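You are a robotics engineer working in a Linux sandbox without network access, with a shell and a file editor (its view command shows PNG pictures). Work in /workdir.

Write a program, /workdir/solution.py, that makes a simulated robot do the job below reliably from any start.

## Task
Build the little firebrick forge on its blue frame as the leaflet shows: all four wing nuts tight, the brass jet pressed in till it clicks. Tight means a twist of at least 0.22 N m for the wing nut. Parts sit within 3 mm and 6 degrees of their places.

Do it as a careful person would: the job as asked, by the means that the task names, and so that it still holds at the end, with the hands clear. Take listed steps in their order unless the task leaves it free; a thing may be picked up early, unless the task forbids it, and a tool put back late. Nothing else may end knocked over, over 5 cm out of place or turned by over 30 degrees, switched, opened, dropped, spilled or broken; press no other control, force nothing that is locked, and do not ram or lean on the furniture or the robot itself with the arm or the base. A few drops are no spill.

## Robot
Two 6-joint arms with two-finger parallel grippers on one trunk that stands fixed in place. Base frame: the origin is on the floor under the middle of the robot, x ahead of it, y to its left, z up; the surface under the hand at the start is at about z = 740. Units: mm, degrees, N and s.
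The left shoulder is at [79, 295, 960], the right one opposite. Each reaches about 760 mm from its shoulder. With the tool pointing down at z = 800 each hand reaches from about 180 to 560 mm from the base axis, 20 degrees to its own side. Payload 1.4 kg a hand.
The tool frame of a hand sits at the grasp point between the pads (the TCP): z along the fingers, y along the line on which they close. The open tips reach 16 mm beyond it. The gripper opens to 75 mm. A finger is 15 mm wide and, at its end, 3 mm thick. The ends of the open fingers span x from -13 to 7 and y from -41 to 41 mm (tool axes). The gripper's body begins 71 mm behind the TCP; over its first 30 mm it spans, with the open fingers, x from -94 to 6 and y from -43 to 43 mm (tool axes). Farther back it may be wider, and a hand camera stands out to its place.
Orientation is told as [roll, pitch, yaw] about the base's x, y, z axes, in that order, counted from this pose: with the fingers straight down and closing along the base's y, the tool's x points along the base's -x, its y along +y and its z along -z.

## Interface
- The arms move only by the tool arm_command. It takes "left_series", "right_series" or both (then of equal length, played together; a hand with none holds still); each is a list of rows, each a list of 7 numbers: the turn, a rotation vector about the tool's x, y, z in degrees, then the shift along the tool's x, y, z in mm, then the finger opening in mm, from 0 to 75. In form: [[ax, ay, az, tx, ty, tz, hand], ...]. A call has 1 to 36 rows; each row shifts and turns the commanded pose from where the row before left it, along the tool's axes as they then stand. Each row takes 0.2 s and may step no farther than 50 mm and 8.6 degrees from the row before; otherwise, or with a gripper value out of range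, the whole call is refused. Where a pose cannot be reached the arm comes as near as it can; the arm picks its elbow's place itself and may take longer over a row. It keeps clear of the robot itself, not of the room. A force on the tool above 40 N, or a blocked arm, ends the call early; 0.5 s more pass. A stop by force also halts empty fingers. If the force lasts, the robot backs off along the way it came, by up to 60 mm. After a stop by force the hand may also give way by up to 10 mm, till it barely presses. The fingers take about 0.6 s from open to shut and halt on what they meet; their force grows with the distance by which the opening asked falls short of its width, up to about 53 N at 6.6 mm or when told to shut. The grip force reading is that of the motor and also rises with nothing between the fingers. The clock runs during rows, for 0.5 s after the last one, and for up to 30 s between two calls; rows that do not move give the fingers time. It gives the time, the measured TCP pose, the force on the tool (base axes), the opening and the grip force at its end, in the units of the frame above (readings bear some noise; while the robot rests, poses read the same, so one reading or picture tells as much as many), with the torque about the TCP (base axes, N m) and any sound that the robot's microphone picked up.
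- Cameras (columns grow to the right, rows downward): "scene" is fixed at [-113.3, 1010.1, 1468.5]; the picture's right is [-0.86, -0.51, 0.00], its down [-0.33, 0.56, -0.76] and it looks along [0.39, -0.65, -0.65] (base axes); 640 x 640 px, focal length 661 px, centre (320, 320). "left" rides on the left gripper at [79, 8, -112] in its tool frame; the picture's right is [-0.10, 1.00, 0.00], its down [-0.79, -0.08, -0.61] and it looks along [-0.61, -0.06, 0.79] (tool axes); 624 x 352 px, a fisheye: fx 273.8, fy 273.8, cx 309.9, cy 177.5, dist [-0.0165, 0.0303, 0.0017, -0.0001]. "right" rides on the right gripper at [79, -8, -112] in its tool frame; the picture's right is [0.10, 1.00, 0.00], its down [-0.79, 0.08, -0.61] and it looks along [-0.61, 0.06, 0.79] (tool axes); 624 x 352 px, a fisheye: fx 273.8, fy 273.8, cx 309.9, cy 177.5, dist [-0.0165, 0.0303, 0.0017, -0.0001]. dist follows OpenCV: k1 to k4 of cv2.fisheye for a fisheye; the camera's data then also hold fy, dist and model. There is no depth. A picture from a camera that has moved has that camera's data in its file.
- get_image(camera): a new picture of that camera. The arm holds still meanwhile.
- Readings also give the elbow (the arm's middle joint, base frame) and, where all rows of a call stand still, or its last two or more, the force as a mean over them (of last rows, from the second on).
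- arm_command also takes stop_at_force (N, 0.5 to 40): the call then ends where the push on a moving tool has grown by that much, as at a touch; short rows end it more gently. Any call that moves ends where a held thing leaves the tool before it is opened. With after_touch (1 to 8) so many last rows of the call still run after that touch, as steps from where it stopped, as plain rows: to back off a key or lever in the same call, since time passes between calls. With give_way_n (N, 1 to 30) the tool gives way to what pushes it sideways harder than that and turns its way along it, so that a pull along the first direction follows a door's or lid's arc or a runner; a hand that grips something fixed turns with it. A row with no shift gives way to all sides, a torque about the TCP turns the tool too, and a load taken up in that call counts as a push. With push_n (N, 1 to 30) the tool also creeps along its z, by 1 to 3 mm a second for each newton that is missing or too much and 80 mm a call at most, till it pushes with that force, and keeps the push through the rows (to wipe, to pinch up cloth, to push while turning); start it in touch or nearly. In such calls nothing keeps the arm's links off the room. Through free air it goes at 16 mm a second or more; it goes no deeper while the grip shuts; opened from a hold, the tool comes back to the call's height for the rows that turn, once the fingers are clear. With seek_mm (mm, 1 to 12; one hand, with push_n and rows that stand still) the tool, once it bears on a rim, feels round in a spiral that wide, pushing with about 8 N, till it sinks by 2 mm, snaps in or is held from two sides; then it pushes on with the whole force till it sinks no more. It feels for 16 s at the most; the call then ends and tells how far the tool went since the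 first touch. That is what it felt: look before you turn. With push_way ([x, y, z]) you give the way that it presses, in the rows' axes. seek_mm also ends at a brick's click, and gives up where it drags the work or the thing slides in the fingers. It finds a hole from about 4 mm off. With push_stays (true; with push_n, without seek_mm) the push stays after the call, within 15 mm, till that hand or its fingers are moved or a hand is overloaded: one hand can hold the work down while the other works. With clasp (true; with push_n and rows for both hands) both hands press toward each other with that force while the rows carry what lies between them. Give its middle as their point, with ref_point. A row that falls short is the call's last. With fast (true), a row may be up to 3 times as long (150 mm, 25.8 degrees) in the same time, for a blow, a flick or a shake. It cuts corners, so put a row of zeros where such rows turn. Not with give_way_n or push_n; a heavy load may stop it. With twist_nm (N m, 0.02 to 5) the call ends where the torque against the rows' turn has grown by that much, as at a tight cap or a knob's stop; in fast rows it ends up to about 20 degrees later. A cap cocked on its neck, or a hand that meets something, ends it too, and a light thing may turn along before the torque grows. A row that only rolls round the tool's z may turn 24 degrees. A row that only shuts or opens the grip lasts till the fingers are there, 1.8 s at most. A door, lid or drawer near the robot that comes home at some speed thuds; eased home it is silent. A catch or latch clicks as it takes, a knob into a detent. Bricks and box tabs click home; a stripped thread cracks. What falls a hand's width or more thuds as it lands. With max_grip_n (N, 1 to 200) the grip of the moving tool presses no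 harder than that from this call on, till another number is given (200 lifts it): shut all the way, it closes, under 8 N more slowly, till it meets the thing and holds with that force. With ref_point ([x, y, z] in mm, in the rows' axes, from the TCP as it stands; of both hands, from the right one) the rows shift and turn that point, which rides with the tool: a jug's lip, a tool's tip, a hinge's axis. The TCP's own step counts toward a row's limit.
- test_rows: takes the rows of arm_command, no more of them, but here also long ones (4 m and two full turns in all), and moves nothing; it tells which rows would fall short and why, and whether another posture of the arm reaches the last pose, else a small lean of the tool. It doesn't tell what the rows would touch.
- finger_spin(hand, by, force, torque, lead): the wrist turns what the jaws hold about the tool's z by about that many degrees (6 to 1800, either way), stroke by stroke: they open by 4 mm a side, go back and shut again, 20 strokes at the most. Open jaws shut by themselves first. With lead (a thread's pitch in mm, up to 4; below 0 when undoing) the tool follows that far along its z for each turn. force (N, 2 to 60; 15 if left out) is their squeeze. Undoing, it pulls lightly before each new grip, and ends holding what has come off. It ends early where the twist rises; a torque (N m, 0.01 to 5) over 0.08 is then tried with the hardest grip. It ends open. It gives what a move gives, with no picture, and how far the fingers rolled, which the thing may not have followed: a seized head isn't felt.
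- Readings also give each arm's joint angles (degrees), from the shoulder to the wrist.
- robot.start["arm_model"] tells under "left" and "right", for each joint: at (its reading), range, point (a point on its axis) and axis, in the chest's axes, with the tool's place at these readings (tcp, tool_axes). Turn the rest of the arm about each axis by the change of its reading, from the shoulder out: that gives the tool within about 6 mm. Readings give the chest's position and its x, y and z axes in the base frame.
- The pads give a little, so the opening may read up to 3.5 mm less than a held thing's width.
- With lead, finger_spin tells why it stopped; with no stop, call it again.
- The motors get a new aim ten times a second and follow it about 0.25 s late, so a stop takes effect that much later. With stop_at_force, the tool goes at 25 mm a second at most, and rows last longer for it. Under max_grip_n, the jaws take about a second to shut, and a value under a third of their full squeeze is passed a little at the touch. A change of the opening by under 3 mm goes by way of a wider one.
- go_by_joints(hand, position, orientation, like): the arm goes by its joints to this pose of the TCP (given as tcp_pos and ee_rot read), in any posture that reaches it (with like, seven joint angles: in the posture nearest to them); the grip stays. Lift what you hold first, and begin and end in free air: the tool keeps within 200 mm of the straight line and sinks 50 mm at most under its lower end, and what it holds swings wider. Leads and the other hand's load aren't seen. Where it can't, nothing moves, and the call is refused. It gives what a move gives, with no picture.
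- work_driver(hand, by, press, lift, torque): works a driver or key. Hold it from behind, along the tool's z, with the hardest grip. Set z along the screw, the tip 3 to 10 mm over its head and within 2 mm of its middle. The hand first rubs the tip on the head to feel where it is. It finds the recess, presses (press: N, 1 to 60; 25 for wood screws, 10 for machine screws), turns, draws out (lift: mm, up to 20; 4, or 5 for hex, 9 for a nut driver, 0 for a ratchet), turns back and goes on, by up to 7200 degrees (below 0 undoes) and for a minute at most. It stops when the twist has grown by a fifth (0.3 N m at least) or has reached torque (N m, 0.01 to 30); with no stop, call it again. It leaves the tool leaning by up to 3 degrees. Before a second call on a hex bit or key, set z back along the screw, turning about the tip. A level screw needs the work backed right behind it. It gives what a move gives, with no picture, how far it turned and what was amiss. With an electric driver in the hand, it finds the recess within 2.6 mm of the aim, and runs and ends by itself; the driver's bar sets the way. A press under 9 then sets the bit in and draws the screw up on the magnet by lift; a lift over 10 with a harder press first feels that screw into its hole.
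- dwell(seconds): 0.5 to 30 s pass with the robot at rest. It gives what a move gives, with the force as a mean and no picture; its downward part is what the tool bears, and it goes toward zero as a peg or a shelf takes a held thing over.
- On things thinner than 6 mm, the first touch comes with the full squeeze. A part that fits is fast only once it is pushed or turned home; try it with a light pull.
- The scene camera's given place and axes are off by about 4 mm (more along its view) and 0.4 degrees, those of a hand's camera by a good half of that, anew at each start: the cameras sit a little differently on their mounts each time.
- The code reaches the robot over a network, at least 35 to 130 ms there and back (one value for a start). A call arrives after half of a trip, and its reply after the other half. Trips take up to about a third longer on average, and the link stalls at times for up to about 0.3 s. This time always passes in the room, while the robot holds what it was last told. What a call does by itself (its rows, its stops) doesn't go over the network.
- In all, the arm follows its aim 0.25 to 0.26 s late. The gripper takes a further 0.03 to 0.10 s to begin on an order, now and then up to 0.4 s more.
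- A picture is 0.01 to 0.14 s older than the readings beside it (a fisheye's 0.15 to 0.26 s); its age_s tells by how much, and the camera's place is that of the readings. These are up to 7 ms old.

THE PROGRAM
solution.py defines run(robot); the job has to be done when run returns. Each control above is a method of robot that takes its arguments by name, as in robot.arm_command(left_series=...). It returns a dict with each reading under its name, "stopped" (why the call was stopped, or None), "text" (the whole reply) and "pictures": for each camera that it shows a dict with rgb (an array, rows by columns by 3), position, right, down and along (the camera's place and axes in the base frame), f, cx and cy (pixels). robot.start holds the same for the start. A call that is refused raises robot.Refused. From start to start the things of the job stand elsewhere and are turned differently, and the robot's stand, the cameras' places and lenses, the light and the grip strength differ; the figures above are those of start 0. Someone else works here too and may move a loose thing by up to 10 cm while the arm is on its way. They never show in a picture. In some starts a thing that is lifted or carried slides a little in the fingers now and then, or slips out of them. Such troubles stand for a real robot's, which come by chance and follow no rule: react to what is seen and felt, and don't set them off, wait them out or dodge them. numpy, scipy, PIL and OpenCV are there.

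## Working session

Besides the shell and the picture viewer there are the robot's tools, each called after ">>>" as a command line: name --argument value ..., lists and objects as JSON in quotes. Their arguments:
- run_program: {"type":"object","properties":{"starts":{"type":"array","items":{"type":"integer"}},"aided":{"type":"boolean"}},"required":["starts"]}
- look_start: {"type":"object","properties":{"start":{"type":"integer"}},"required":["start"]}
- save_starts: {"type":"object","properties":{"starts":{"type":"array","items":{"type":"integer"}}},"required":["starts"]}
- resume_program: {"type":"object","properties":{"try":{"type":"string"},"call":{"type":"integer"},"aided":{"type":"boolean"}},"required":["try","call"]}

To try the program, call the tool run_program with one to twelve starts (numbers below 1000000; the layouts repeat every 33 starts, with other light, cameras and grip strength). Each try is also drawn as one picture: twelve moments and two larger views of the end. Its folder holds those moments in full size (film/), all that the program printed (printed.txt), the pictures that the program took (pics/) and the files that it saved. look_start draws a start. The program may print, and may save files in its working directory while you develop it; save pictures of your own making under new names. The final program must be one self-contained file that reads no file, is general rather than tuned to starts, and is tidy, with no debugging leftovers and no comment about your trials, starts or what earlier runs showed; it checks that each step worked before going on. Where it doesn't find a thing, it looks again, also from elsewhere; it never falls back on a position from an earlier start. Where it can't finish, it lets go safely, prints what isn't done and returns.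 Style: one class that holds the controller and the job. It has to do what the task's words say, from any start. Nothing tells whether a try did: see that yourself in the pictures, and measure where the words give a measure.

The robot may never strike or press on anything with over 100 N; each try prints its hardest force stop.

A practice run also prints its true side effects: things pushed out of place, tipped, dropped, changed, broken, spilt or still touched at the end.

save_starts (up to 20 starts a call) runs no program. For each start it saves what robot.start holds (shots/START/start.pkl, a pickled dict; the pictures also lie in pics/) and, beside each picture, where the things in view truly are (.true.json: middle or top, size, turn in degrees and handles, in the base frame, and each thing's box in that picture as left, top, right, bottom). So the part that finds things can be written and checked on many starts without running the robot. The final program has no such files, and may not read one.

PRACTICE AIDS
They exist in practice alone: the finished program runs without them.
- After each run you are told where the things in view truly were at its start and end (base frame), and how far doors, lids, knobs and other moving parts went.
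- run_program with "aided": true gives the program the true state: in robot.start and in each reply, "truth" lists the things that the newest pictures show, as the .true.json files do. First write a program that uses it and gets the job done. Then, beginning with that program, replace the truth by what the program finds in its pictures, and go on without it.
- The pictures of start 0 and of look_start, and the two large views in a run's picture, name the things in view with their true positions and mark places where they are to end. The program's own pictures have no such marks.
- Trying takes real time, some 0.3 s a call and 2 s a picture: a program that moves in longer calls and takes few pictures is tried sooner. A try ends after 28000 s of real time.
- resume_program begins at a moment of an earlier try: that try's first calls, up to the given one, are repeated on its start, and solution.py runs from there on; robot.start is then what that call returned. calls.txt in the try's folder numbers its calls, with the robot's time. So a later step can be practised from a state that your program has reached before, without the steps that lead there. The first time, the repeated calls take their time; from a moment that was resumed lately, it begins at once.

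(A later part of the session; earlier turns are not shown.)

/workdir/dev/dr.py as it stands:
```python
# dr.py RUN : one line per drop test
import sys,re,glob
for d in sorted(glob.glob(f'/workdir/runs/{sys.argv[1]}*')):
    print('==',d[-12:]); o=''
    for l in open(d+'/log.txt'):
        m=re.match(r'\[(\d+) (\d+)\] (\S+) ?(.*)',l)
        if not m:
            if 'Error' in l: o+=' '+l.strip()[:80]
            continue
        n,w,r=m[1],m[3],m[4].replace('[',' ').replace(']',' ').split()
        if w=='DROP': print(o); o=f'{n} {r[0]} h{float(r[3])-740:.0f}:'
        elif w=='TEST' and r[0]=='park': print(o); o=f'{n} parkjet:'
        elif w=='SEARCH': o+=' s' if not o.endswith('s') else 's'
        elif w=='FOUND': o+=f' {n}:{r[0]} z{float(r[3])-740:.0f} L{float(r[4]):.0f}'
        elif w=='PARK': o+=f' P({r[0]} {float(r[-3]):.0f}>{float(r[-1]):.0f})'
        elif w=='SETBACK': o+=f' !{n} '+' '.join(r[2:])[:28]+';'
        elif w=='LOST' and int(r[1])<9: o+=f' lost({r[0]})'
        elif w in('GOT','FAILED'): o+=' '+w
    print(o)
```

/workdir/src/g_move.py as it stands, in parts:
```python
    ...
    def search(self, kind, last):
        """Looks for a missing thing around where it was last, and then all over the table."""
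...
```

```bash
cd /workdir && sed -n '/^def match/,/^def end_of/p;/^def chart/,/^def /p;/^def uncovered/,/^def /p' src/d_pictures.py; cat dev/x_drop.py; python dev/dr.py 048 | cut -c1-160 | head -90
```

```text
def uncovered(view, bodies):
    """A mask, of a quarter of the picture's size, of what these bodies leave in sight."""
    pixels = np.mgrid[:view.lens.size[0]:4, :view.lens.size[1]:4].T
    covered = hidden(3000 * rays(view.lens, pixels.reshape(-1, 2)), bodies)
    return np.float32(in_picture(view.lens, pixels) & ~covered.reshape(pixels.shape[:2]))


def chart(views, colour, points):
def chart(views, colour, points):
    """How well the colour shows at these points in all views, the near ones counting most."""
    total, weights = 0, .03
    for view in views:
        local = apply(inverse(view.camera), points)
        pixels = project(view.lens, local)
        weight = sample(view.free, pixels / 4) * (400 / norm(local)) ** 3
        total = total + weight * (colour_chance(view, colour, pixels) - .3)
        weights = weights + weight
    return np.float32(total / weights + .3)


def match(views, form, stance, points):
def match(views, form, stance, points):
    """For each point on the table, how well a shape in this stance fits there, and its turn."""
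    hull = apply(stance, form.hull)
    span = CELL * (norm(hull[:, :2]).max() // CELL + 4)
    around = grid((-span, span + 1), (-span, span + 1)) * (1, 1, 0)
    heights = form.heights if lean(stance) < 1 else hull[:, 2].max() * np.array([.3, .7])
    charts = [chart(views, form.colours[0], points + z * EZ) for z in heights]
    period = form.period if lean(stance) < 1 else 360
    best, yaws = np.full(points.shape[:2], -1.), np.zeros(points.shape[:2])
    for yaw in np.arange(0, period or 1, min(900 / span, 20)):
        kernels = []
        for z in heights:
            gap = distance(form.solids, apply(inverse(turn('z', yaw) @ stance), around + z * EZ))
            kernels.append([np.clip(.5 - gap / CELL, 0, 1), np.abs(gap - 7) < 4])
        kernels = np.float32(kernels) / np.sum(kernels, (0, 2, 3), keepdims=True)
        score = sum(cv2.filter2D(c, -1, inside - .7 * ring) for c, (inside, ring)
                    in zip(charts, kernels))
        yaws[score > best], best = yaw, np.maximum(best, score)
    return best, yaws


def end_of_wood(places, share):
LIMIT=1500
def run(robot):
    import os
    b=begin(robot); b.robot.limit=time.time()+LIMIT
    n=int(os.getcwd().split('start')[-1]); rng=np.random.default_rng(n)
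    todo=[['long','flat','nut','jet','bell','short'],['flat','short','nut','pipe','nozzle','bar'],['jet0','long','bar','nut','nozzle','flat']][n%3]
    def attempt(f,name):
        for k in range(4):
            b.whim=k
            try:
                b.find_lost(); return f()
            except (Setback,robot.Refused) as e:
                b.trace('SETBACK',name,e); b.back_off()
                if 'not to be found' in str(e): break
        raise Setback('gave up')
    ff=ForgeBuilder.find_fallen
    def find_fallen(s,kind,views,points,enough):
        Pk(open(f'ff_{s.robot.n}.pkl','wb')).dump(({k:v for k,v in s.__dict__.items() if k not in('robot','views')},kind,views,points[[0,-1],[0,-1]]))
        ff(s,kind,views,points,enough)
        s.tries=getattr(s,'tries',0)+1 if s.missing(kind) else 0
        if s.tries>5: s.tries=0; COUNTS[kind]-=1; raise Setback('not to be found')
    Dev.find_fallen=find_fallen
    try:
        b.survey(); attempt(b.prepare_site,'site')
        for kind in todo:
          try:
            park=kind=='jet0'; kind=kind.rstrip('0')
            p=[p for p in b.places if p.kind==kind]; p=p[rng.integers(len(p))]
            t=b.loose(kind); t=t[rng.integers(len(t))]
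            Dev.loose=lambda s,*k:[x for x in ForgeBuilder.loose(s,*k) if not k or x is t]
            target=b.where(b.frame)@p.pose; way=course(30*EZ)
            for k in range(3*park):
                b.trace('TEST park jet'); attempt(lambda:b.park(t),kind)
                if lean(b.where(t))>30: break
            for k in range(3-2*park):
                b.trace('TEST',kind,k)
                arm=attempt(lambda:b.fetch(kind,target,way),kind)
                b.trace('GOT',kind,t.fit and t.fit.met)
                if k==2 or park: break
                tool=b.landing(arm,target,way); b.reach(arm,arm.tool)
                rows=b.rows_along(arm,b.route(arm,way[-1]@tool),45)
                P=(forward(arm.base,np.array(rows))@t.pose)[:,:3,3]
                m=max(min(rng.integers(5,9),(norm(P[:,:2]-target[:2,3])>170).sum()-1),2)
                real=b.robot.__getattr__('arm_command')
                def cmd(**kw):
                    for r in kw[arm.hand+'_series'][-2:]: r[6]=min(arm.opening+14,75)
                    return real(**kw)
                b.robot.arm_command=cmd; b.play({arm:rows[:m+1]}); del b.robot.arm_command
                arm.grip=arm.opening; arm.held=None; b.attach(t,None); t.misses=9
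                b.trace('DROP',kind,b.where(t)[:3,3]); b.back_off()
            attempt(b.empty_hands,kind)
          except Setback as e:
            b.trace('FAILED',kind,e)
            for a in b.arms:
                if a.held: b.release(a)
          except (TypeError,ValueError) as e:
            traceback.print_exc(file=b.robot.log)
          Dev.loose=ForgeBuilder.loose
    except Exception as e:
        traceback.print_exc(file=b.robot.log); b.robot.log.flush(); print('CRASH',repr(e))
== 048_start132
 P(long 0>0) P(long 0>0) P(jet 0>0) P(nut 0>0) !104 frame did not get to its pla; GOT
135 long h141: ss 146:long z0 L1 !148 long is not where it was; GOT
163 long h167: ss 174:long z56 L179 !174 way to bring a long to its p; lost(nut) ss 186:nut z0 L0 !186 way to bring a long to its p; !192 way to bring a long to
236 nut h85: ss 247:nut z0 L0 GOT
258 nut h148: ssss 273:nut z0 L0 P(nut 0>0) GOT GOT
326 jet h87: ss 339:jet z8 L92 P(jet 92>90) ss 364:jet z8 L94 GOT
381 jet h112: ss 392:jet z12 L96 GOT ss 417:jet z8 L90 GOT
428 bell h96: ss 441:bell z14 L76 P(bell 76>74) ss 466:bell z15 L76 P(bell 76>0) GOT
502 bell h121: lost(nut) ss 517:bell z15 L76 ss 521:nut z12 L128 P(flat 0>0) !536 way to bring a bell to its p; lost(nut) ssss 552:nut z5 L72 P(bell 76>0) !562 
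661 short h102: ss 672:short z56 L179 !672 way to bring a short to its ; !678 way to bring a short to its ; !684 way to bring a short to its ; !690 way to bring
== 048_start133
 P(flat 0>0) P(bar 0>0) P(flat 0>0) !65 flat is not in the hand; P(bar 0>0) P(flat 0>0) !108 flat is not where it was; P(flat 0>0) !116 flat is not where it was
170 short h75: lost(flat) sssssss !195 to be found; FAILED ss 205:short z-1 L0 GOT
221 nut h94: ss 232:nut z0 L0 GOT
244 nut h64: ss 255:nut z0 L0 GOT GOT
290 pipe h91: ss 301:pipe z10 L91 P(nut 0>0) !303 nut is not where it was; lost(nut) lost(nut) ss 318:nut z7 L94 s 321:nut z0 L0 P(pipe 91>90) ss 343:pipe z8 L8
495 pipe h119: sss 508:pipe z10 L90 P(pipe 90>90) ss 530:pipe z8 L91 !530 way to bring a pipe to its p; lost(nut) ss 542:nut z0 L0 !542 way to bring a pipe to i
573 nozzle h113: ss 584:nozzle z0 L0 GOT
594 nozzle h200: sssssss !615 to be found; FAILED GOT
635 bar h223: ss 646:bar z0 L0 GOT
656 bar h217: ss 668:bar z0 L0 GOT
== 048_start134
 P(long 0>0) P(long 0>0) P(nut 0>0) P(nut 0>0) P(nut 0>0)
133 parkjet: P(jet 0>0)
152 parkjet: P(jet 0>0) ss 182:jet z5 L85 GOT ss 209:jet z6 L89 GOT
218 long h93: ss 229:long z3 L23 GOT
241 long h155: lost(nut) ss 254:long z19 L90 sss 260:nut z0 L0 P(long 90>26) !266 long is not in the hand; ss 277:long z18 L90 P(long 90>21) ss 307:long z56 L18
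336 bar h144: ss 347:bar z0 L0 GOT
358 bar h187: ss 369:bar z0 L0 GOT GOT
403 nut h51: ss 415:nut z0 L0 GOT
430 nut h50: ss 441:nut z0 L0 GOT GOT
471 nozzle h98: ss 483:nozzle z13 L75 P(nozzle 75>73) ss 509:nozzle z14 L75 P(nozzle 75>73) ss 537:nozzle z13 L76 P(nozzle 76>0) !550 nozzle is not in the hand;
600 nozzle h132: lost(flat) sssssss !623 to be found; FAILED sssssss !643 to be found; FAILED
== 048_start135
 P(long 0>0) !24 long is not where it was; P(long 0>0) P(jet 0>0) P(bar 0>0) GOT
108 long h144: ss 119:long z67 L138 !119 way to bring a long to its p; lost(nut) ss 131:nut z0 L0 !131 way to bring a long to its p; !137 way to bring a long to
159 flat h129: lost(long) ss 173:long z18 L89 !176 flat is not where it was; lost(nut) ss 189:nut z10 L118 !192 flat is not where it was; !200 flat is not where
369 nut h75: ss 380:nut z0 L0 GOT
392 nut h170: lost(flat) ssss 411:flat z48 L63 ss 415:nut z0 L0 GOT GOT
445 jet h137: ss 456:jet z10 L96 P(jet 96>90) ss 489:jet z9 L95 P(jet 95>90) !501 hand does not get down to th; lost(flat) ssssss 525:flat z22 L52 P(jet 97>90) 
627 jet h139: ss 638:jet z8 L96 GOT ss 666:jet z8 L90 GOT
679 bell h178: lost(flat) ssssss 700:flat z32 L85 sss 709:bell z14 L76 P(bell 76>10) ss 741:bell z0 L0 GOT
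753 bell h128: lost(nut) ss 766:bell z0 L0 sssssss 780:nut z0 L0 GOT if time.time() > s.limit: raise SystemError('wall clock') SystemError: wall clock
== 048_start136
 P(nut 0>0) P(bar 0>0) P(bar 0>0) GOT
106 flat h165: ssss 121:flat z17 L14 GOT
130 flat h186: ss 141:flat z18 L13 GOT GOT
171 short h94: ss 182:short z19 L90 P(short 90>21) !192 short is not in the hand; lost(nut) ss 205:short z18 L90 ss 209:nut z0 L0 !209 way to bring a short to i
244 nut h142: !253 nut is not where it was; !261 nut is not where it was; !269 nut is not where it was; !277 nut is not where it was; FAILED GOT
297 pipe h100: ssssss 321:pipe z9 L90 !321 way to bring a pipe to its p; lost(rest) lost(nut) lost(pipe) ss 339:pipe z4 L89 ss 343:nut z10 L120 !343 way to brin
385 nozzle h152: ss 398:nozzle z0 L0 GOT
411 nozzle h64: sss 426:nozzle z13 L76 P(nozzle 76>0) GOT GOT
481 bar h187: ss 492:bar z0 L0 GOT
503 bar h186: ss 514:bar z0 L1 GOT
== 048_start137
 sssssss !36 to be found;
```

```bash
cd /workdir && grep -h " stop " runs/0{39,47,48}_*/log.txt | sed 's/\[[0-9 ]*\]//; s/[0-9.]\+/N/g' | cut -c1-110 | sort | uniq -c | sort -rn | head; for f in runs/0{23,25,39,47,48}_*/log.txt; do echo "$f picks $(grep -c PICK $f) $(grep -B6 'not in the hand' $f | grep -v "see\|settle\|inhand" | cut -c1-120 | tr '\n' '|')"; done | cut -c1-700
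```

```text
     36  stop stopped in row N (right hand): the torque grew by the amount asked; the commanded pose is now the measur
     30  stop stopped in row N (left hand): the torque grew by the amount asked; the commanded pose is now the measure
     14  stop stopped in row N (right hand): the held thing left the tool; the commanded pose is now the measured one
     14  stop stopped in row N (left hand): the held thing left the tool; the commanded pose is now the measured one
      2  stop stopped in row N (left hand): the arm was blocked; the commanded pose is now the measured one
runs/023_start2/log.txt picks 14 [544 688]   grip 0.00|Traceback (most recent call last):|  File "solution.py", line 1555, in pick|    self.check_grip(arm)|    ~~~~~~~~~~~~~~~^^^^^|  File "solution.py", line 1533, in check_grip|    raise Setback(f'the {thing.kind} is not in the hand')|<run_path>.Setback: the bar is not in the hand|
runs/023_start4/log.txt picks 9 
runs/023_start9/log.txt picks 11 
runs/025_start9/log.txt picks 2 
runs/039_start42/log.txt picks 16 [595 806]   then [ 0.3  1.2 -1.4  1.1 -0.5 -0.3]|[602 812]   grip 0.00|[602 812] SETBACK part 6, short the short is not in the hand|
runs/039_start44/log.txt picks 31 [937 1305] go_by_joints {'stops so far': 1}|[937 1305]   then [ 0.  -2.5 -1.9  2.5 -0.6 -1.2]|[938 1305] CHECKPOINT held nut|[939 1309] arm_command {'stops so far': 1}|[939 1309] SETBACK part 13, nut the nut is not in the hand|--|[959 1326] arm_command {'stops so far': 1}|[960 1327] arm_command {'stops so far': 1}|[961 1328] arm_command {'stops so far': 1}|[962 1328] arm_command {'stops so far': 1}|[962 1328]   grip 2.10|[962 1328] SETBACK part 13, nut the nut is not in the hand|--|[973 1338] arm_command {'stops so far': 1}|[975 1339] arm_command {'stops so far': 1}|[975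 1339]   grip 12.00|[976 1341] arm_command {'stops so far': 1}|[976 1341] SETBACK part 13
runs/039_start45/log.txt picks 27 
runs/039_start51/log.txt picks 19 
runs/039_start52/log.txt picks 26 [905 1559]   grip 13.00|[907 1561] BRING [459.8 -31.7 897. ] [-39.7  47.   54.6  57.3   4.    8. ]|[908 1564]   excess [-0.5 -0.8 -2.4  1.1  1.   1.7]|[909 1565]   then [-0.5 -0.9 -2.3  1.   1.   1.6]|[909 1565] SETBACK part 15, nut the nut is not in the hand|--|[927 1580] PICK nut left [451.4 -15.7 921. ] tilt 28 [-0.   0.   4.8] [-37.2  39.9  66.9  48.6  -4.8  -8.7]|[935 1589]   grip 2.20|[935 1589] SETBACK part 15, nut the nut is not in the hand|--|[942 1594] PICK nut left [446.7 -17.8 921.1] tilt 27 [-0.   0.   4.8] [-37.9  39.8  66.8  49.1  -4.   -7.4]|[948 1600]   grip 2.20|[948 1600] SETBACK part 15, nut the nut is not in the hand|--|[955 1606] PICK n
runs/039_start55/log.txt picks 26 [503 663] PICK nut right [ 372.3 -339.5  758.3] tilt 40 [-0.  -0.   5.6] [-15.1  20.6 151.5 -28.7  21.8  27.9]|[515 676]   grip 2.20|[515 676] SETBACK part 12, nut the nut is not in the hand|
runs/047_start102/log.txt picks 25 
runs/047_start105/log.txt picks 22 [1021 1894]   grip 46.00|[1023 1895] BRING [402.7  10.4 950.9] [ 43.1  25.8  70.9  56.6  -4.5 -11.4]|[1024 1898] stop stopped in row 7 (right hand): the held thing left the tool; the commanded pose is now the measured one|[1025 1898] SETBACK part 18, bell the bell is not in the hand|
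runs/047_start110/log.txt picks 25 
runs/047_start113/log.txt picks 25 
runs/047_start119/log.txt picks 21 
runs/047_start127/log.txt picks 32 [882 1705]   grip 28.40|[884 1706] BRING [396.9 -17.7 857.9] [40.8 28.8 85.  45.9  2.7  9. ]|[885 1709] stop stopped in row 7 (right hand): the held thing left the tool; the commanded pose is now the measured one|[886 1710] SETBACK part 16, nozzle the nozzle is not in the hand|
runs/048_start132/log.txt picks 26 [560 802]   grip 46.10|[561 804] stop stopped in row 6 (left hand): the held thing left the tool; the commanded pose is now the measured one|[562 805] SETBACK bell the bell is not in the hand|
runs/048_start133/log.txt picks 29 [57 102]   excess [-0.2  1.6 -2.6  1.9 -0.1 -0.5]|[58 103]   then [-0.1  1.1 -1.   0.7 -0.1 -0.4]|[65 109]   grip 0.00|[65 109] SETBACK site the flat is not in the hand|
runs/048_start134/log.txt picks 24 [260 400] PICK long left [485.1 231.9 780.7] tilt 30 [18.   7.8 28.5] [ -9.5  35.3 110.7   5.5   1.1   2.5]|[264 408]   grip 56.80|[265 410] stop stopped in row 7 (left hand): the held thing left the tool; the commanded pose is now the measured one|[266 411] SETBACK long the long is not in the hand|--|[546 811]   grip 38.50|[548 813] BRING [ 502. -295.  740.] [  9.1  36.8 113.4   0.9 -30.3 -42. ]|[549 817] stop stopped in row 8 (right hand): the held thing left the tool; the commanded pose is now the measured one|[550 818] SETBACK nozzle the nozzle is not in the hand|
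runs/048_start135/log.txt picks 31 [221 341]   grip 37.40|[222 344] stop stopped in row 5 (right hand): the held thing left the tool; the commanded pose is now the measured one|[223 344] SETBACK nut the short is not in the hand|
runs/048_start136/log.txt picks 21 [188 303]   grip 55.50|[190 305] BRING [ 627.  -436.3  746.8] [ -2.8  63.3 101.1 -52.3 -23.   69.9]|[191 309] arm_command {'heard': 'thud'}|[191 309] stop stopped in row 15 (right hand): the held thing left the tool; the commanded pose is now the measured one|[192 310] SETBACK short the short is not in the hand|
runs/048_start137/log.txt picks 0 
```

```bash
cd /workdir && cat > dev/gr.py <<'E'
import glob,re,sys,collections
D=collections.defaultdict(list)
for f in sorted(sum([glob.glob(f'/workdir/runs/{r}_*/log.txt') for r in sys.argv[1:]],[])):
    cur=None
    for l in open(f):
        m=re.search(r'PICK (\w+) (\w+) .* tilt (\d+)',l)
        if m: cur=[m[1],m[3],None,'']; 
        m=re.search(r'  grip ([\d.]+)$',l.strip('\n'))
        if m and cur and cur[2] is None: cur[2]=float(m[1]); D[cur[0]].append(cur)
        if 'not in the hand' in l and cur: cur[3]='!'+f.split('start')[1].split('/')[0]
for k,v in D.items(): print(k,' '.join(f'{c[2]:.1f}/{c[1]}{c[3]}' for c in sorted(v,key=lambda c:c[2])))
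E
python dev/gr.py 047 048
```

```text
long 37.6/10 37.6/19 37.6/55 37.6/19 37.6/19 37.6/19 37.6/19 37.6/37 37.6/19 37.6/37 37.6/19 37.6/28 37.6/19 37.6/19 37.7/19 37.7/19 37.7/19 37.7/46 37.7/28 37.7/19 37.8/19 37.8/55 37.8/19 37.8/19 37.8/19 37.8/10 37.8/19 38.5/25 56.6/16 56.8/30!134 56.8/5
jet 14.3/28 14.3/17 14.4/0 14.4/18 14.4/20 14.5/28 14.5/28 14.5/18 14.5/0 14.5/0 14.6/28 14.6/28 14.6/0 14.6/10 14.6/14 14.6/20 14.6/20 14.6/28 14.6/8 14.6/12 14.6/12 14.6/19 14.8/28
bar 24.3/24 24.4/16 24.4/32 24.4/24 24.4/24 24.4/24 24.4/24 24.4/24 24.4/24 24.5/24 24.5/16 24.5/16 24.5/16 24.5/16 24.5/24 24.5/16 24.5/24 24.5/24 24.5/24 24.6/24 24.6/16 24.6/16 24.6/8 24.6/0 24.6/16 24.7/16 24.7/16 24.7/16 24.7/8 24.7/16 24.8/16 24.8/8 24.8/16 24.8/16
flat 0.0/46!133 54.3/1 54.3/10 54.5/1 54.5/10 54.5/10 54.5/19 54.5/10 54.5/1 54.5/10 54.5/19 54.5/1 54.5/1 54.5/10 54.5/10 54.5/19 54.6/1 54.6/10 54.6/19 54.6/10 54.6/19 54.6/1 54.6/19 54.6/19 54.6/10 54.6/19 54.6/8 54.6/10 54.6/19 54.6/1 54.6/1 54.6/19 54.6/1 54.7/10 54.7/10 54.7/10 54.7/1 54.8/10 54.8/19 54.8/5 54.8/6
short 37.2/19 37.3/55 37.3/28 37.4/28 37.4/10 37.4/19 37.4/28 37.4/10!135 37.4/10 37.4/46 37.5/46 37.5/19 37.5/55 37.5/19 37.6/55 55.5/31!136
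bored 54.3/19 54.5/10 54.5/10 54.6/55 54.6/10 54.6/10 54.6/10
nut 12.5/22 12.5/54 12.9/22 13.2/45 13.2/22 13.2/45 13.2/45 13.3/22 13.3/14 13.3/22 13.3/14 13.3/38 13.3/30 13.3/30 13.3/4 13.3/22 13.4/14 13.4/30 13.4/14 13.4/38 13.4/38 13.4/30 13.4/22 13.4/14 13.4/30 13.4/30 13.4/22 13.4/14 13.4/38 13.4/4 13.4/45 13.5/14 13.5/30 13.5/14 13.5/22 13.5/4 13.5/22 13.5/22 13.5/22 13.5/14 13.5/22 13.5/22 13.6/30 13.7/22 13.8/22 13.9/11 14.6/11 35.5/30 35.5/2 35.5/17
nozzle 28.0/28 28.2/20 28.3/28 28.3/36 28.4/20!127 28.4/10 29.2/36 29.3/20 29.8/20 30.0/20 30.0/20 30.0/44 30.3/20 30.4/28 38.3/10 38.3/10 38.5/36!134 38.5/33 38.5/33
pipe 20.2/20 20.2/1 20.2/11 20.2/8 20.2/5 20.2/4 20.2/28 20.2/9 20.3/20 20.4/20 20.5/20 20.5/20 20.5/28 20.5/28 20.7/20 20.9/20
bell 45.8/28 45.9/28 45.9/3 45.9/21 45.9/28 45.9/28 45.9/36 45.9/11 45.9/20 46.0/28!105 46.0/36 46.1/28!132 47.1/28 48.3/28 49.1/28 49.2/10 49.3/28 49.4/20 49.5/28
```

```bash
cd /workdir && for f in runs/04[78]_*/log.txt; do grep -A60 "LOST nut" $f | grep "LOST nut\|FOUND nut" | sed "s/^/$(echo $f | cut -c15-17) /"; done | cut -c1-80 | awk '{printf "%s%s", $0, (/FOUND/?"\n":" | ")}' | cut -c1-260 | head -50
```

```text
102 [746 1274] LOST nut 4 [ 300.4 -319.6  748.4] | 132 [180 280] LOST nut 2 [ 534.6 -217.7  739.9] | 132 [186 291] FOUND nut [ 624.4 -220.8  740. ] 0.00
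132 [243 352] LOST nut 10 [ 594.8 -183.8  825.3] | 132 [247 358] FOUND nut [ 615.6 -219.9  740. ] 0.00
132 [265 378] LOST nut 10 [ 523.9 -122.4  888.4] | 132 [509 715] LOST nut 5 [222.9   4.4 739.9] | 132 [542 768] LOST nut 2 [364.2 534.6 752.5] | 133 [228 336] LOST nut 10 [ 393.5 -299.2  833.8] | 133 [232 343] FOUND nut [ 383.6 -306.   740. ] 0.00
133 [251 365] LOST nut 10 [ 397.2 -255.3  803.7] | 133 [255 371] FOUND nut [ 382.9 -302.5  740. ] 0.00
133 [309 431] LOST nut 2 [ 327.7 -213.7  739.9] | 133 [311 433] LOST nut 7 [ 398.7 -253.6  739.8] | 133 [318 446] FOUND nut [ 413.3 -232.1  747.2] 93.97
133 [536 735] LOST nut 4 [ 380.5 -294.3  739.4] | 133 [542 741] FOUND nut [ 396.6 -269.9  740. ] 0.00
134 [248 374] LOST nut 2 [425.5 400.8 739.3] | 134 [410 598] LOST nut 10 [250.6  14.1 791. ] | 134 [415 609] FOUND nut [225.9   2.9 740. ] 0.00
134 [437 640] LOST nut 10 [248.4  17.2 790.6] | 134 [441 646] FOUND nut [225.3   4.7 740. ] 0.00
135 [125 209] LOST nut 4 [ 479.3 -332.4  740. ] | 135 [131 217] FOUND nut [ 365.  -368.6  740. ] 0.00
135 [182 291] LOST nut 2 [ 376.1 -336.7  739.9] | 135 [189 304] FOUND nut [ 447.5 -380.1  749.5] 118.06
135 [376 570] LOST nut 10 [ 450.  -304.3  814.7] | 135 [380 574] FOUND nut [ 418.1 -349.6  740. ] 0.00
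135 [402 603] LOST nut 10 [ 417.2 -348.7  910.3] | 135 [760 1190] LOST nut 3 [249.  -99.4 739.8] | 136 [199 315] LOST nut 6 [ 605.2 -304.9  740. ] | 136 [209 333] FOUND nut [ 583.2 -211.4  740. ] 0.00
136 [329 475] LOST nut 4 [254.4 -15.3 883.4] | 
```

```bash
cd /workdir && sed -n '/^def fit_edges/,/^def uncovered/p' src/d_pictures.py; sed -n '/^def colour_chance/,/^def /p' src/d_pictures.py; grep -n "^CELL\|^def grid" -A3 src/d_pictures.py src/b_shapes.py | head -14; cat dev/lib.py | head -30
```

```text
def fit_edges(view, form, M, prior, others):
    """Fits a shape to the picture, starting from the pose M with the covariance prior.

    Gives the small motion found, the information that the picture holds about it, and the share
    of the edges that were met; or None if too little of the shape is in view.
    """
    step, stiffness = np.zeros(6), np.linalg.inv(prior)
    for attempt in range(4):
        edges = visible_edges(view.lens, form, M @ motion(step), others)
        if len(edges.pixels) < 12:
            return None
        gain = edges.gain
        trust = np.where(edges.crowded, .3, 1) / (1 + len(gain) / 30)
        spread = .5 if attempt else np.percentile(((gain @ prior) * gain).sum(1), 80) ** .5
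        offsets, worth = edge_candidates(view, edges, int(min(3 * spread + 2, 30)))
        starts = np.random.default_rng(0).normal(size=(int(min(5 * spread ** 2, 150)), 6))
        tries = step + np.vstack([np.zeros(6), starts @ np.linalg.cholesky(prior).T])
        for width in np.geomspace(np.clip(.6 * spread, .9, 4), .6, 8 if spread > 1 else 4):
            misses = offsets - ((tries - step) @ gain.T)[..., None]
            chance = worth * np.exp(-.5 * (misses / width) ** 2)
            total = chance.sum(2)
            weight = trust * total / (total + .08) / (.6 * width) ** 2
            wanted = (chance * offsets).sum(2) / (total + 1e-9) + gain @ step
            scores = (2 * np.log1p(total / .08) @ trust
                      - .5 * ((tries @ stiffness) * tries).sum(1))
            best = np.argsort(-scores)[:int(.65 * len(scores)) + 2]
            information = (gain.T * weight[best, None]) @ gain
            pull = (weight * wanted)[best] @ gain
            tries = np.linalg.solve(information + stiffness, pull[..., None])[..., 0]
        moved = np.abs(gain @ (tries[0] - step)).max()
        step = tries[0]
        if moved < 1.:
            break
    met = np.average((total / (total + .08))[best[0]],
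                     weights=trust * np.where(edges.inward, 1, .3))
    inside = edges.pixels + 1.5 * edges.inward[:, None] * edges.across
    filled = colour_chance(view, edges.colours[:, None], inside[:, None]).mean()
    return Record(filled=filled, step=step, information=information[0], pull=pull[0], met=met,
                  shown=np.abs(gain @ step).mean(),
                  count=len(gain), good=met > .45 and step @ stiffness @ step < 40)


# ---------------------------------------------------------------- charts of the table

CELL = 3.


def grid(xs, ys):
    return np.dstack(np.meshgrid(np.arange(*xs, CELL), np.arange(*ys, CELL), TABLE_Z,
                                 indexing='ij'))


def uncovered(view, bodies):
def colour_chance(view, colour, pixels):
    return CHANCES[colour, sample(view.tones, pixels, cv2.INTER_NEAREST)]


def make_lens(picture):
src/d_pictures.py:154:CELL = 3.
src/d_pictures.py-155-
src/d_pictures.py-156-
src/d_pictures.py:157:def grid(xs, ys):
src/d_pictures.py-158-    return np.dstack(np.meshgrid(np.arange(*xs, CELL), np.arange(*ys, CELL), TABLE_Z,
src/d_pictures.py-159-                                 indexing='ij'))
src/d_pictures.py-160-
import pickle,sys,glob,os,time
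os.environ['OPENBLAS_NUM_THREADS']='1'
sys.path.insert(0,'/workdir/tmp')
from mont import mont
_src=''.join(open(f).read() for f in sorted(glob.glob('/workdir/src/*.py')))
if not os.path.exists('/workdir/tmp/forge.py') or open('/workdir/tmp/forge.py').read()!=_src: open('/workdir/tmp/forge.py','w').write(_src)
from forge import *
np.set_printoptions(precision=2,suppress=True,linewidth=220)
KIND={'forge frame':'frame','flat firebrick':'flat','bored firebrick':'bored','long firebrick':'long','short firebrick':'short','clamp bar':'bar','burner nozzle':'nozzle','burner pipe':'pipe','air bell':'bell','wing nut':'nut','burner rest':'rest'}
def truepose(t):
    k=KIND[t['name']]; return shift(*t['centre'][:2],t['foot_top_z'][0])@turn('z',t['yaw']+90*(k=='long'))
def overlay(b,view,scale=2,things=None,crop=None):
    im=cv2.resize(view.rgb[:,:,::-1],None,fx=scale,fy=scale,interpolation=cv2.INTER_CUBIC)
    back=inverse(view.camera)
    L=[(SHAPES[t.kind],back@b.where(t),b.blockers(view,t)) for t in (things or b.things)]+[(f,back@T,[]) for f,T,g in view.robot[1:3]]
    for form,M,o in L:
        try: e=visible_edges(view.lens,form,M,o)
        except Exception as ex: continue
        for p,c in zip(((e.pixels+.5)*scale-.5).round().astype(int),e.crowded): im[p[1]:p[1]+1+scale//5,p[0]:p[0]+1+scale//5]=(255,255,0) if c else (0,255,0)
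    if crop is not None:
        u=project(view.lens,apply(back,np.array(crop[0],float))); r=int(crop[1]*scale)
        im=cv2.getRectSubPix(im,(2*r,2*r),tuple(float(x) for x in np.round(u*scale)+.5))
    return im[::-1,::-1].copy()
```

```bash
cd /workdir && sed -n '/^def shape/,/^def hidden/p' src/b_shapes.py | head -75; grep -n "def course" -A8 src/*.py; cat dev/ed.py; grep -h "RAKE\|raked\|  now" runs/047*/log.txt
```

```text
def shape(*pieces, marks=(), outline=None, spacing=1., **facts):
    """Pieces are (colour, solids); marks are further edges; outline replaces the solids' edges."""
    solids = np.array([solid for _, part in pieces for solid in part], float)
    colours = np.array([list(COLOURS).index(colour) for colour, part in pieces for _ in part])
    paths = [(colours[0], np.array(path, float)) for path in (outline or marks)]
    if not outline:
        paths += [(c, path) for c, solid in zip(colours, solids) for path in creases(solid)]
    paths = {path.tobytes(): (c, beads(path, spacing)) for c, path in paths}.values()
    edges = np.vstack([np.c_[found, np.full(len(found), c)] for c, found in paths])
    corners = [np.vstack(creases(solid)) for solid in solids]
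    middles = np.array([(c.min(0) + c.max(0)) / 2 for c in corners])
    low, high = np.vstack(corners).min(0), np.vstack(corners).max(0)
    wires = [path for solid in solids for path in creases(solid)]
    wires += [path for solid in solids if solid[0] for path in np.stack(creases(solid), 1)[::5]]
    return Record(solids=solids, colours=colours, edges=edges, middles=middles, low=low, high=high,
                  radii=np.array([norm(c - m).max() for c, m in zip(corners, middles)]),
                  centre=(low + high) / 2, radius=norm(high - low) / 2,
                  hull=thinned(np.vstack([beads(path, spacing)[:, :3] for path in wires]),
                               5 * spacing), **facts)


def thinned(points, spacing):
    """Some of the points, the outermost first, so that none is farther than spacing from them."""
    gap = norm(points - points.mean(0)) + 1e4
    chosen = []
    while gap.max() > spacing:
        chosen.append(points[gap.argmax()])
        gap = np.minimum(gap, norm(points - chosen[-1]))
    return np.array(chosen)


def section(solids, z):
    """Middle and half sizes of the solids at the heights z."""
    part = np.clip((z - solids[..., 1]) / (solids[..., 2] - solids[..., 1]), 0, 1)[..., None]
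    cut = solids[..., 3:7] + part * (solids[..., 7:] - solids[..., 3:7])
    return cut[..., :2], cut[..., 2:]


def distance(solids, points):
    """Distance of the points from the nearest of the solids, below zero inside."""
    nearest = np.inf
    for solid in solids:
        middle, half = section(solid, points[..., 2])
        off = np.abs(points[..., :2] - middle)
        if solid[0]:
            side = norm(off) - half[..., 0]
        else:
            side = norm(np.maximum(off - half, 0)) + np.minimum((off - half).max(-1), 0)
        end = np.maximum(solid[1] - points[..., 2], points[..., 2] - solid[2])
        nearest = np.minimum(nearest, np.hypot(np.maximum(side, 0), np.maximum(end, 0))
                             + np.minimum(np.maximum(side, end), 0))
    return nearest


def pierces(solids, a, b, grow):
    """Whether each stretch from a to b runs through its solid, grown by that much."""
    rise = b[:, 2] - a[:, 2] + 1e-9
    cuts = np.sort([(solids[:, 1] - grow - a[:, 2]) / rise,
                    (solids[:, 2] + grow - a[:, 2]) / rise], 0).clip(0, 1)
    ends = a + cuts[..., None] * (b - a)
    middle, half = section(solids, ends[..., 2])
    off, half = ends[..., :2] - middle, half + grow[:, None]
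    over = np.concatenate([off - half, -off - half], -1)
    crossing = over[0] / (over[0] - over[1] + 1e-9)
    in_box = (~(over > 0).all(0).any(1) & (np.where(over[0] > 0, crossing, 0).max(1)
                                           < np.where(over[1] > 0, crossing, 1).min(1)))
    way, widening = off[1] - off[0], half[1, :, 0] - half[0, :, 0]
    square = (way ** 2).sum(1) - widening ** 2
    slope = (way * off[0]).sum(1) - widening * half[0, :, 0]
    part = np.where(square > 1e-9, -slope / np.maximum(square, 1e-9), square + 2 * slope < 0)
    part = part.clip(0, 1)
    in_cone = norm(off[0] + part[:, None] * way) < half[0, :, 0] + part * widening
    return (cuts[0] < cuts[1]) & np.where(solids[:, 0] > 0, in_cone, in_box)


src/a_geom.py:105:def course(*corners):
src/a_geom.py-106-    """Shifts along a way that leads from nought through these corners."""
src/a_geom.py-107-    corners = shift(*np.transpose([(0, 0, 0), *corners]))
src/a_geom.py-108-    return np.vstack([corners[:1], *(line(A, B, 14.) for A, B in zip(corners, corners[1:]))])
src/a_geom.py-109-
src/a_geom.py-110-
src/a_geom.py-111-# ---------------------------------------------------------------- the arms
src/a_geom.py-112-
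src/a_geom.py-113-DOWN = np.diag([-1., 1., -1., 1.])
# tiny editing helper
def rep(f, a, b, n=1):
    f = '/workdir/src/' + f if '/' not in f else f
    s = open(f).read()
    assert s.count(a) == n, (f, s.count(a), a[:70])
    open(f, 'w').write(s.replace(a, b))
def between(f, a, z, b):
    f = '/workdir/src/' + f if '/' not in f else f
    s = open(f).read()
    assert s.count(a) == 1, (f, s.count(a), a[:70])
    i = s.index(a); j = s.index(z, i + 1) if z else len(s)
    open(f, 'w').write(s[:i] + b + s[j:])
[58 96] RAKE [205.6  -3.9] left -inf tilt 20 [-65.5  50.4  87.1  49.8 -19.6 -27.3]
[58 96] RAKE [205.6  -3.9] left -inf tilt 20 [-65.5  50.4  87.1  49.8 -19.6 -27.3]
[73 122] RAKE [205.4  -3.8] left 7.91 tilt 34 [-53.5  42.3 106.9  39.3 -34.2 -37.3]
[80 138]   raked 32.99
[81 138]   now [234.   -1.8]
```

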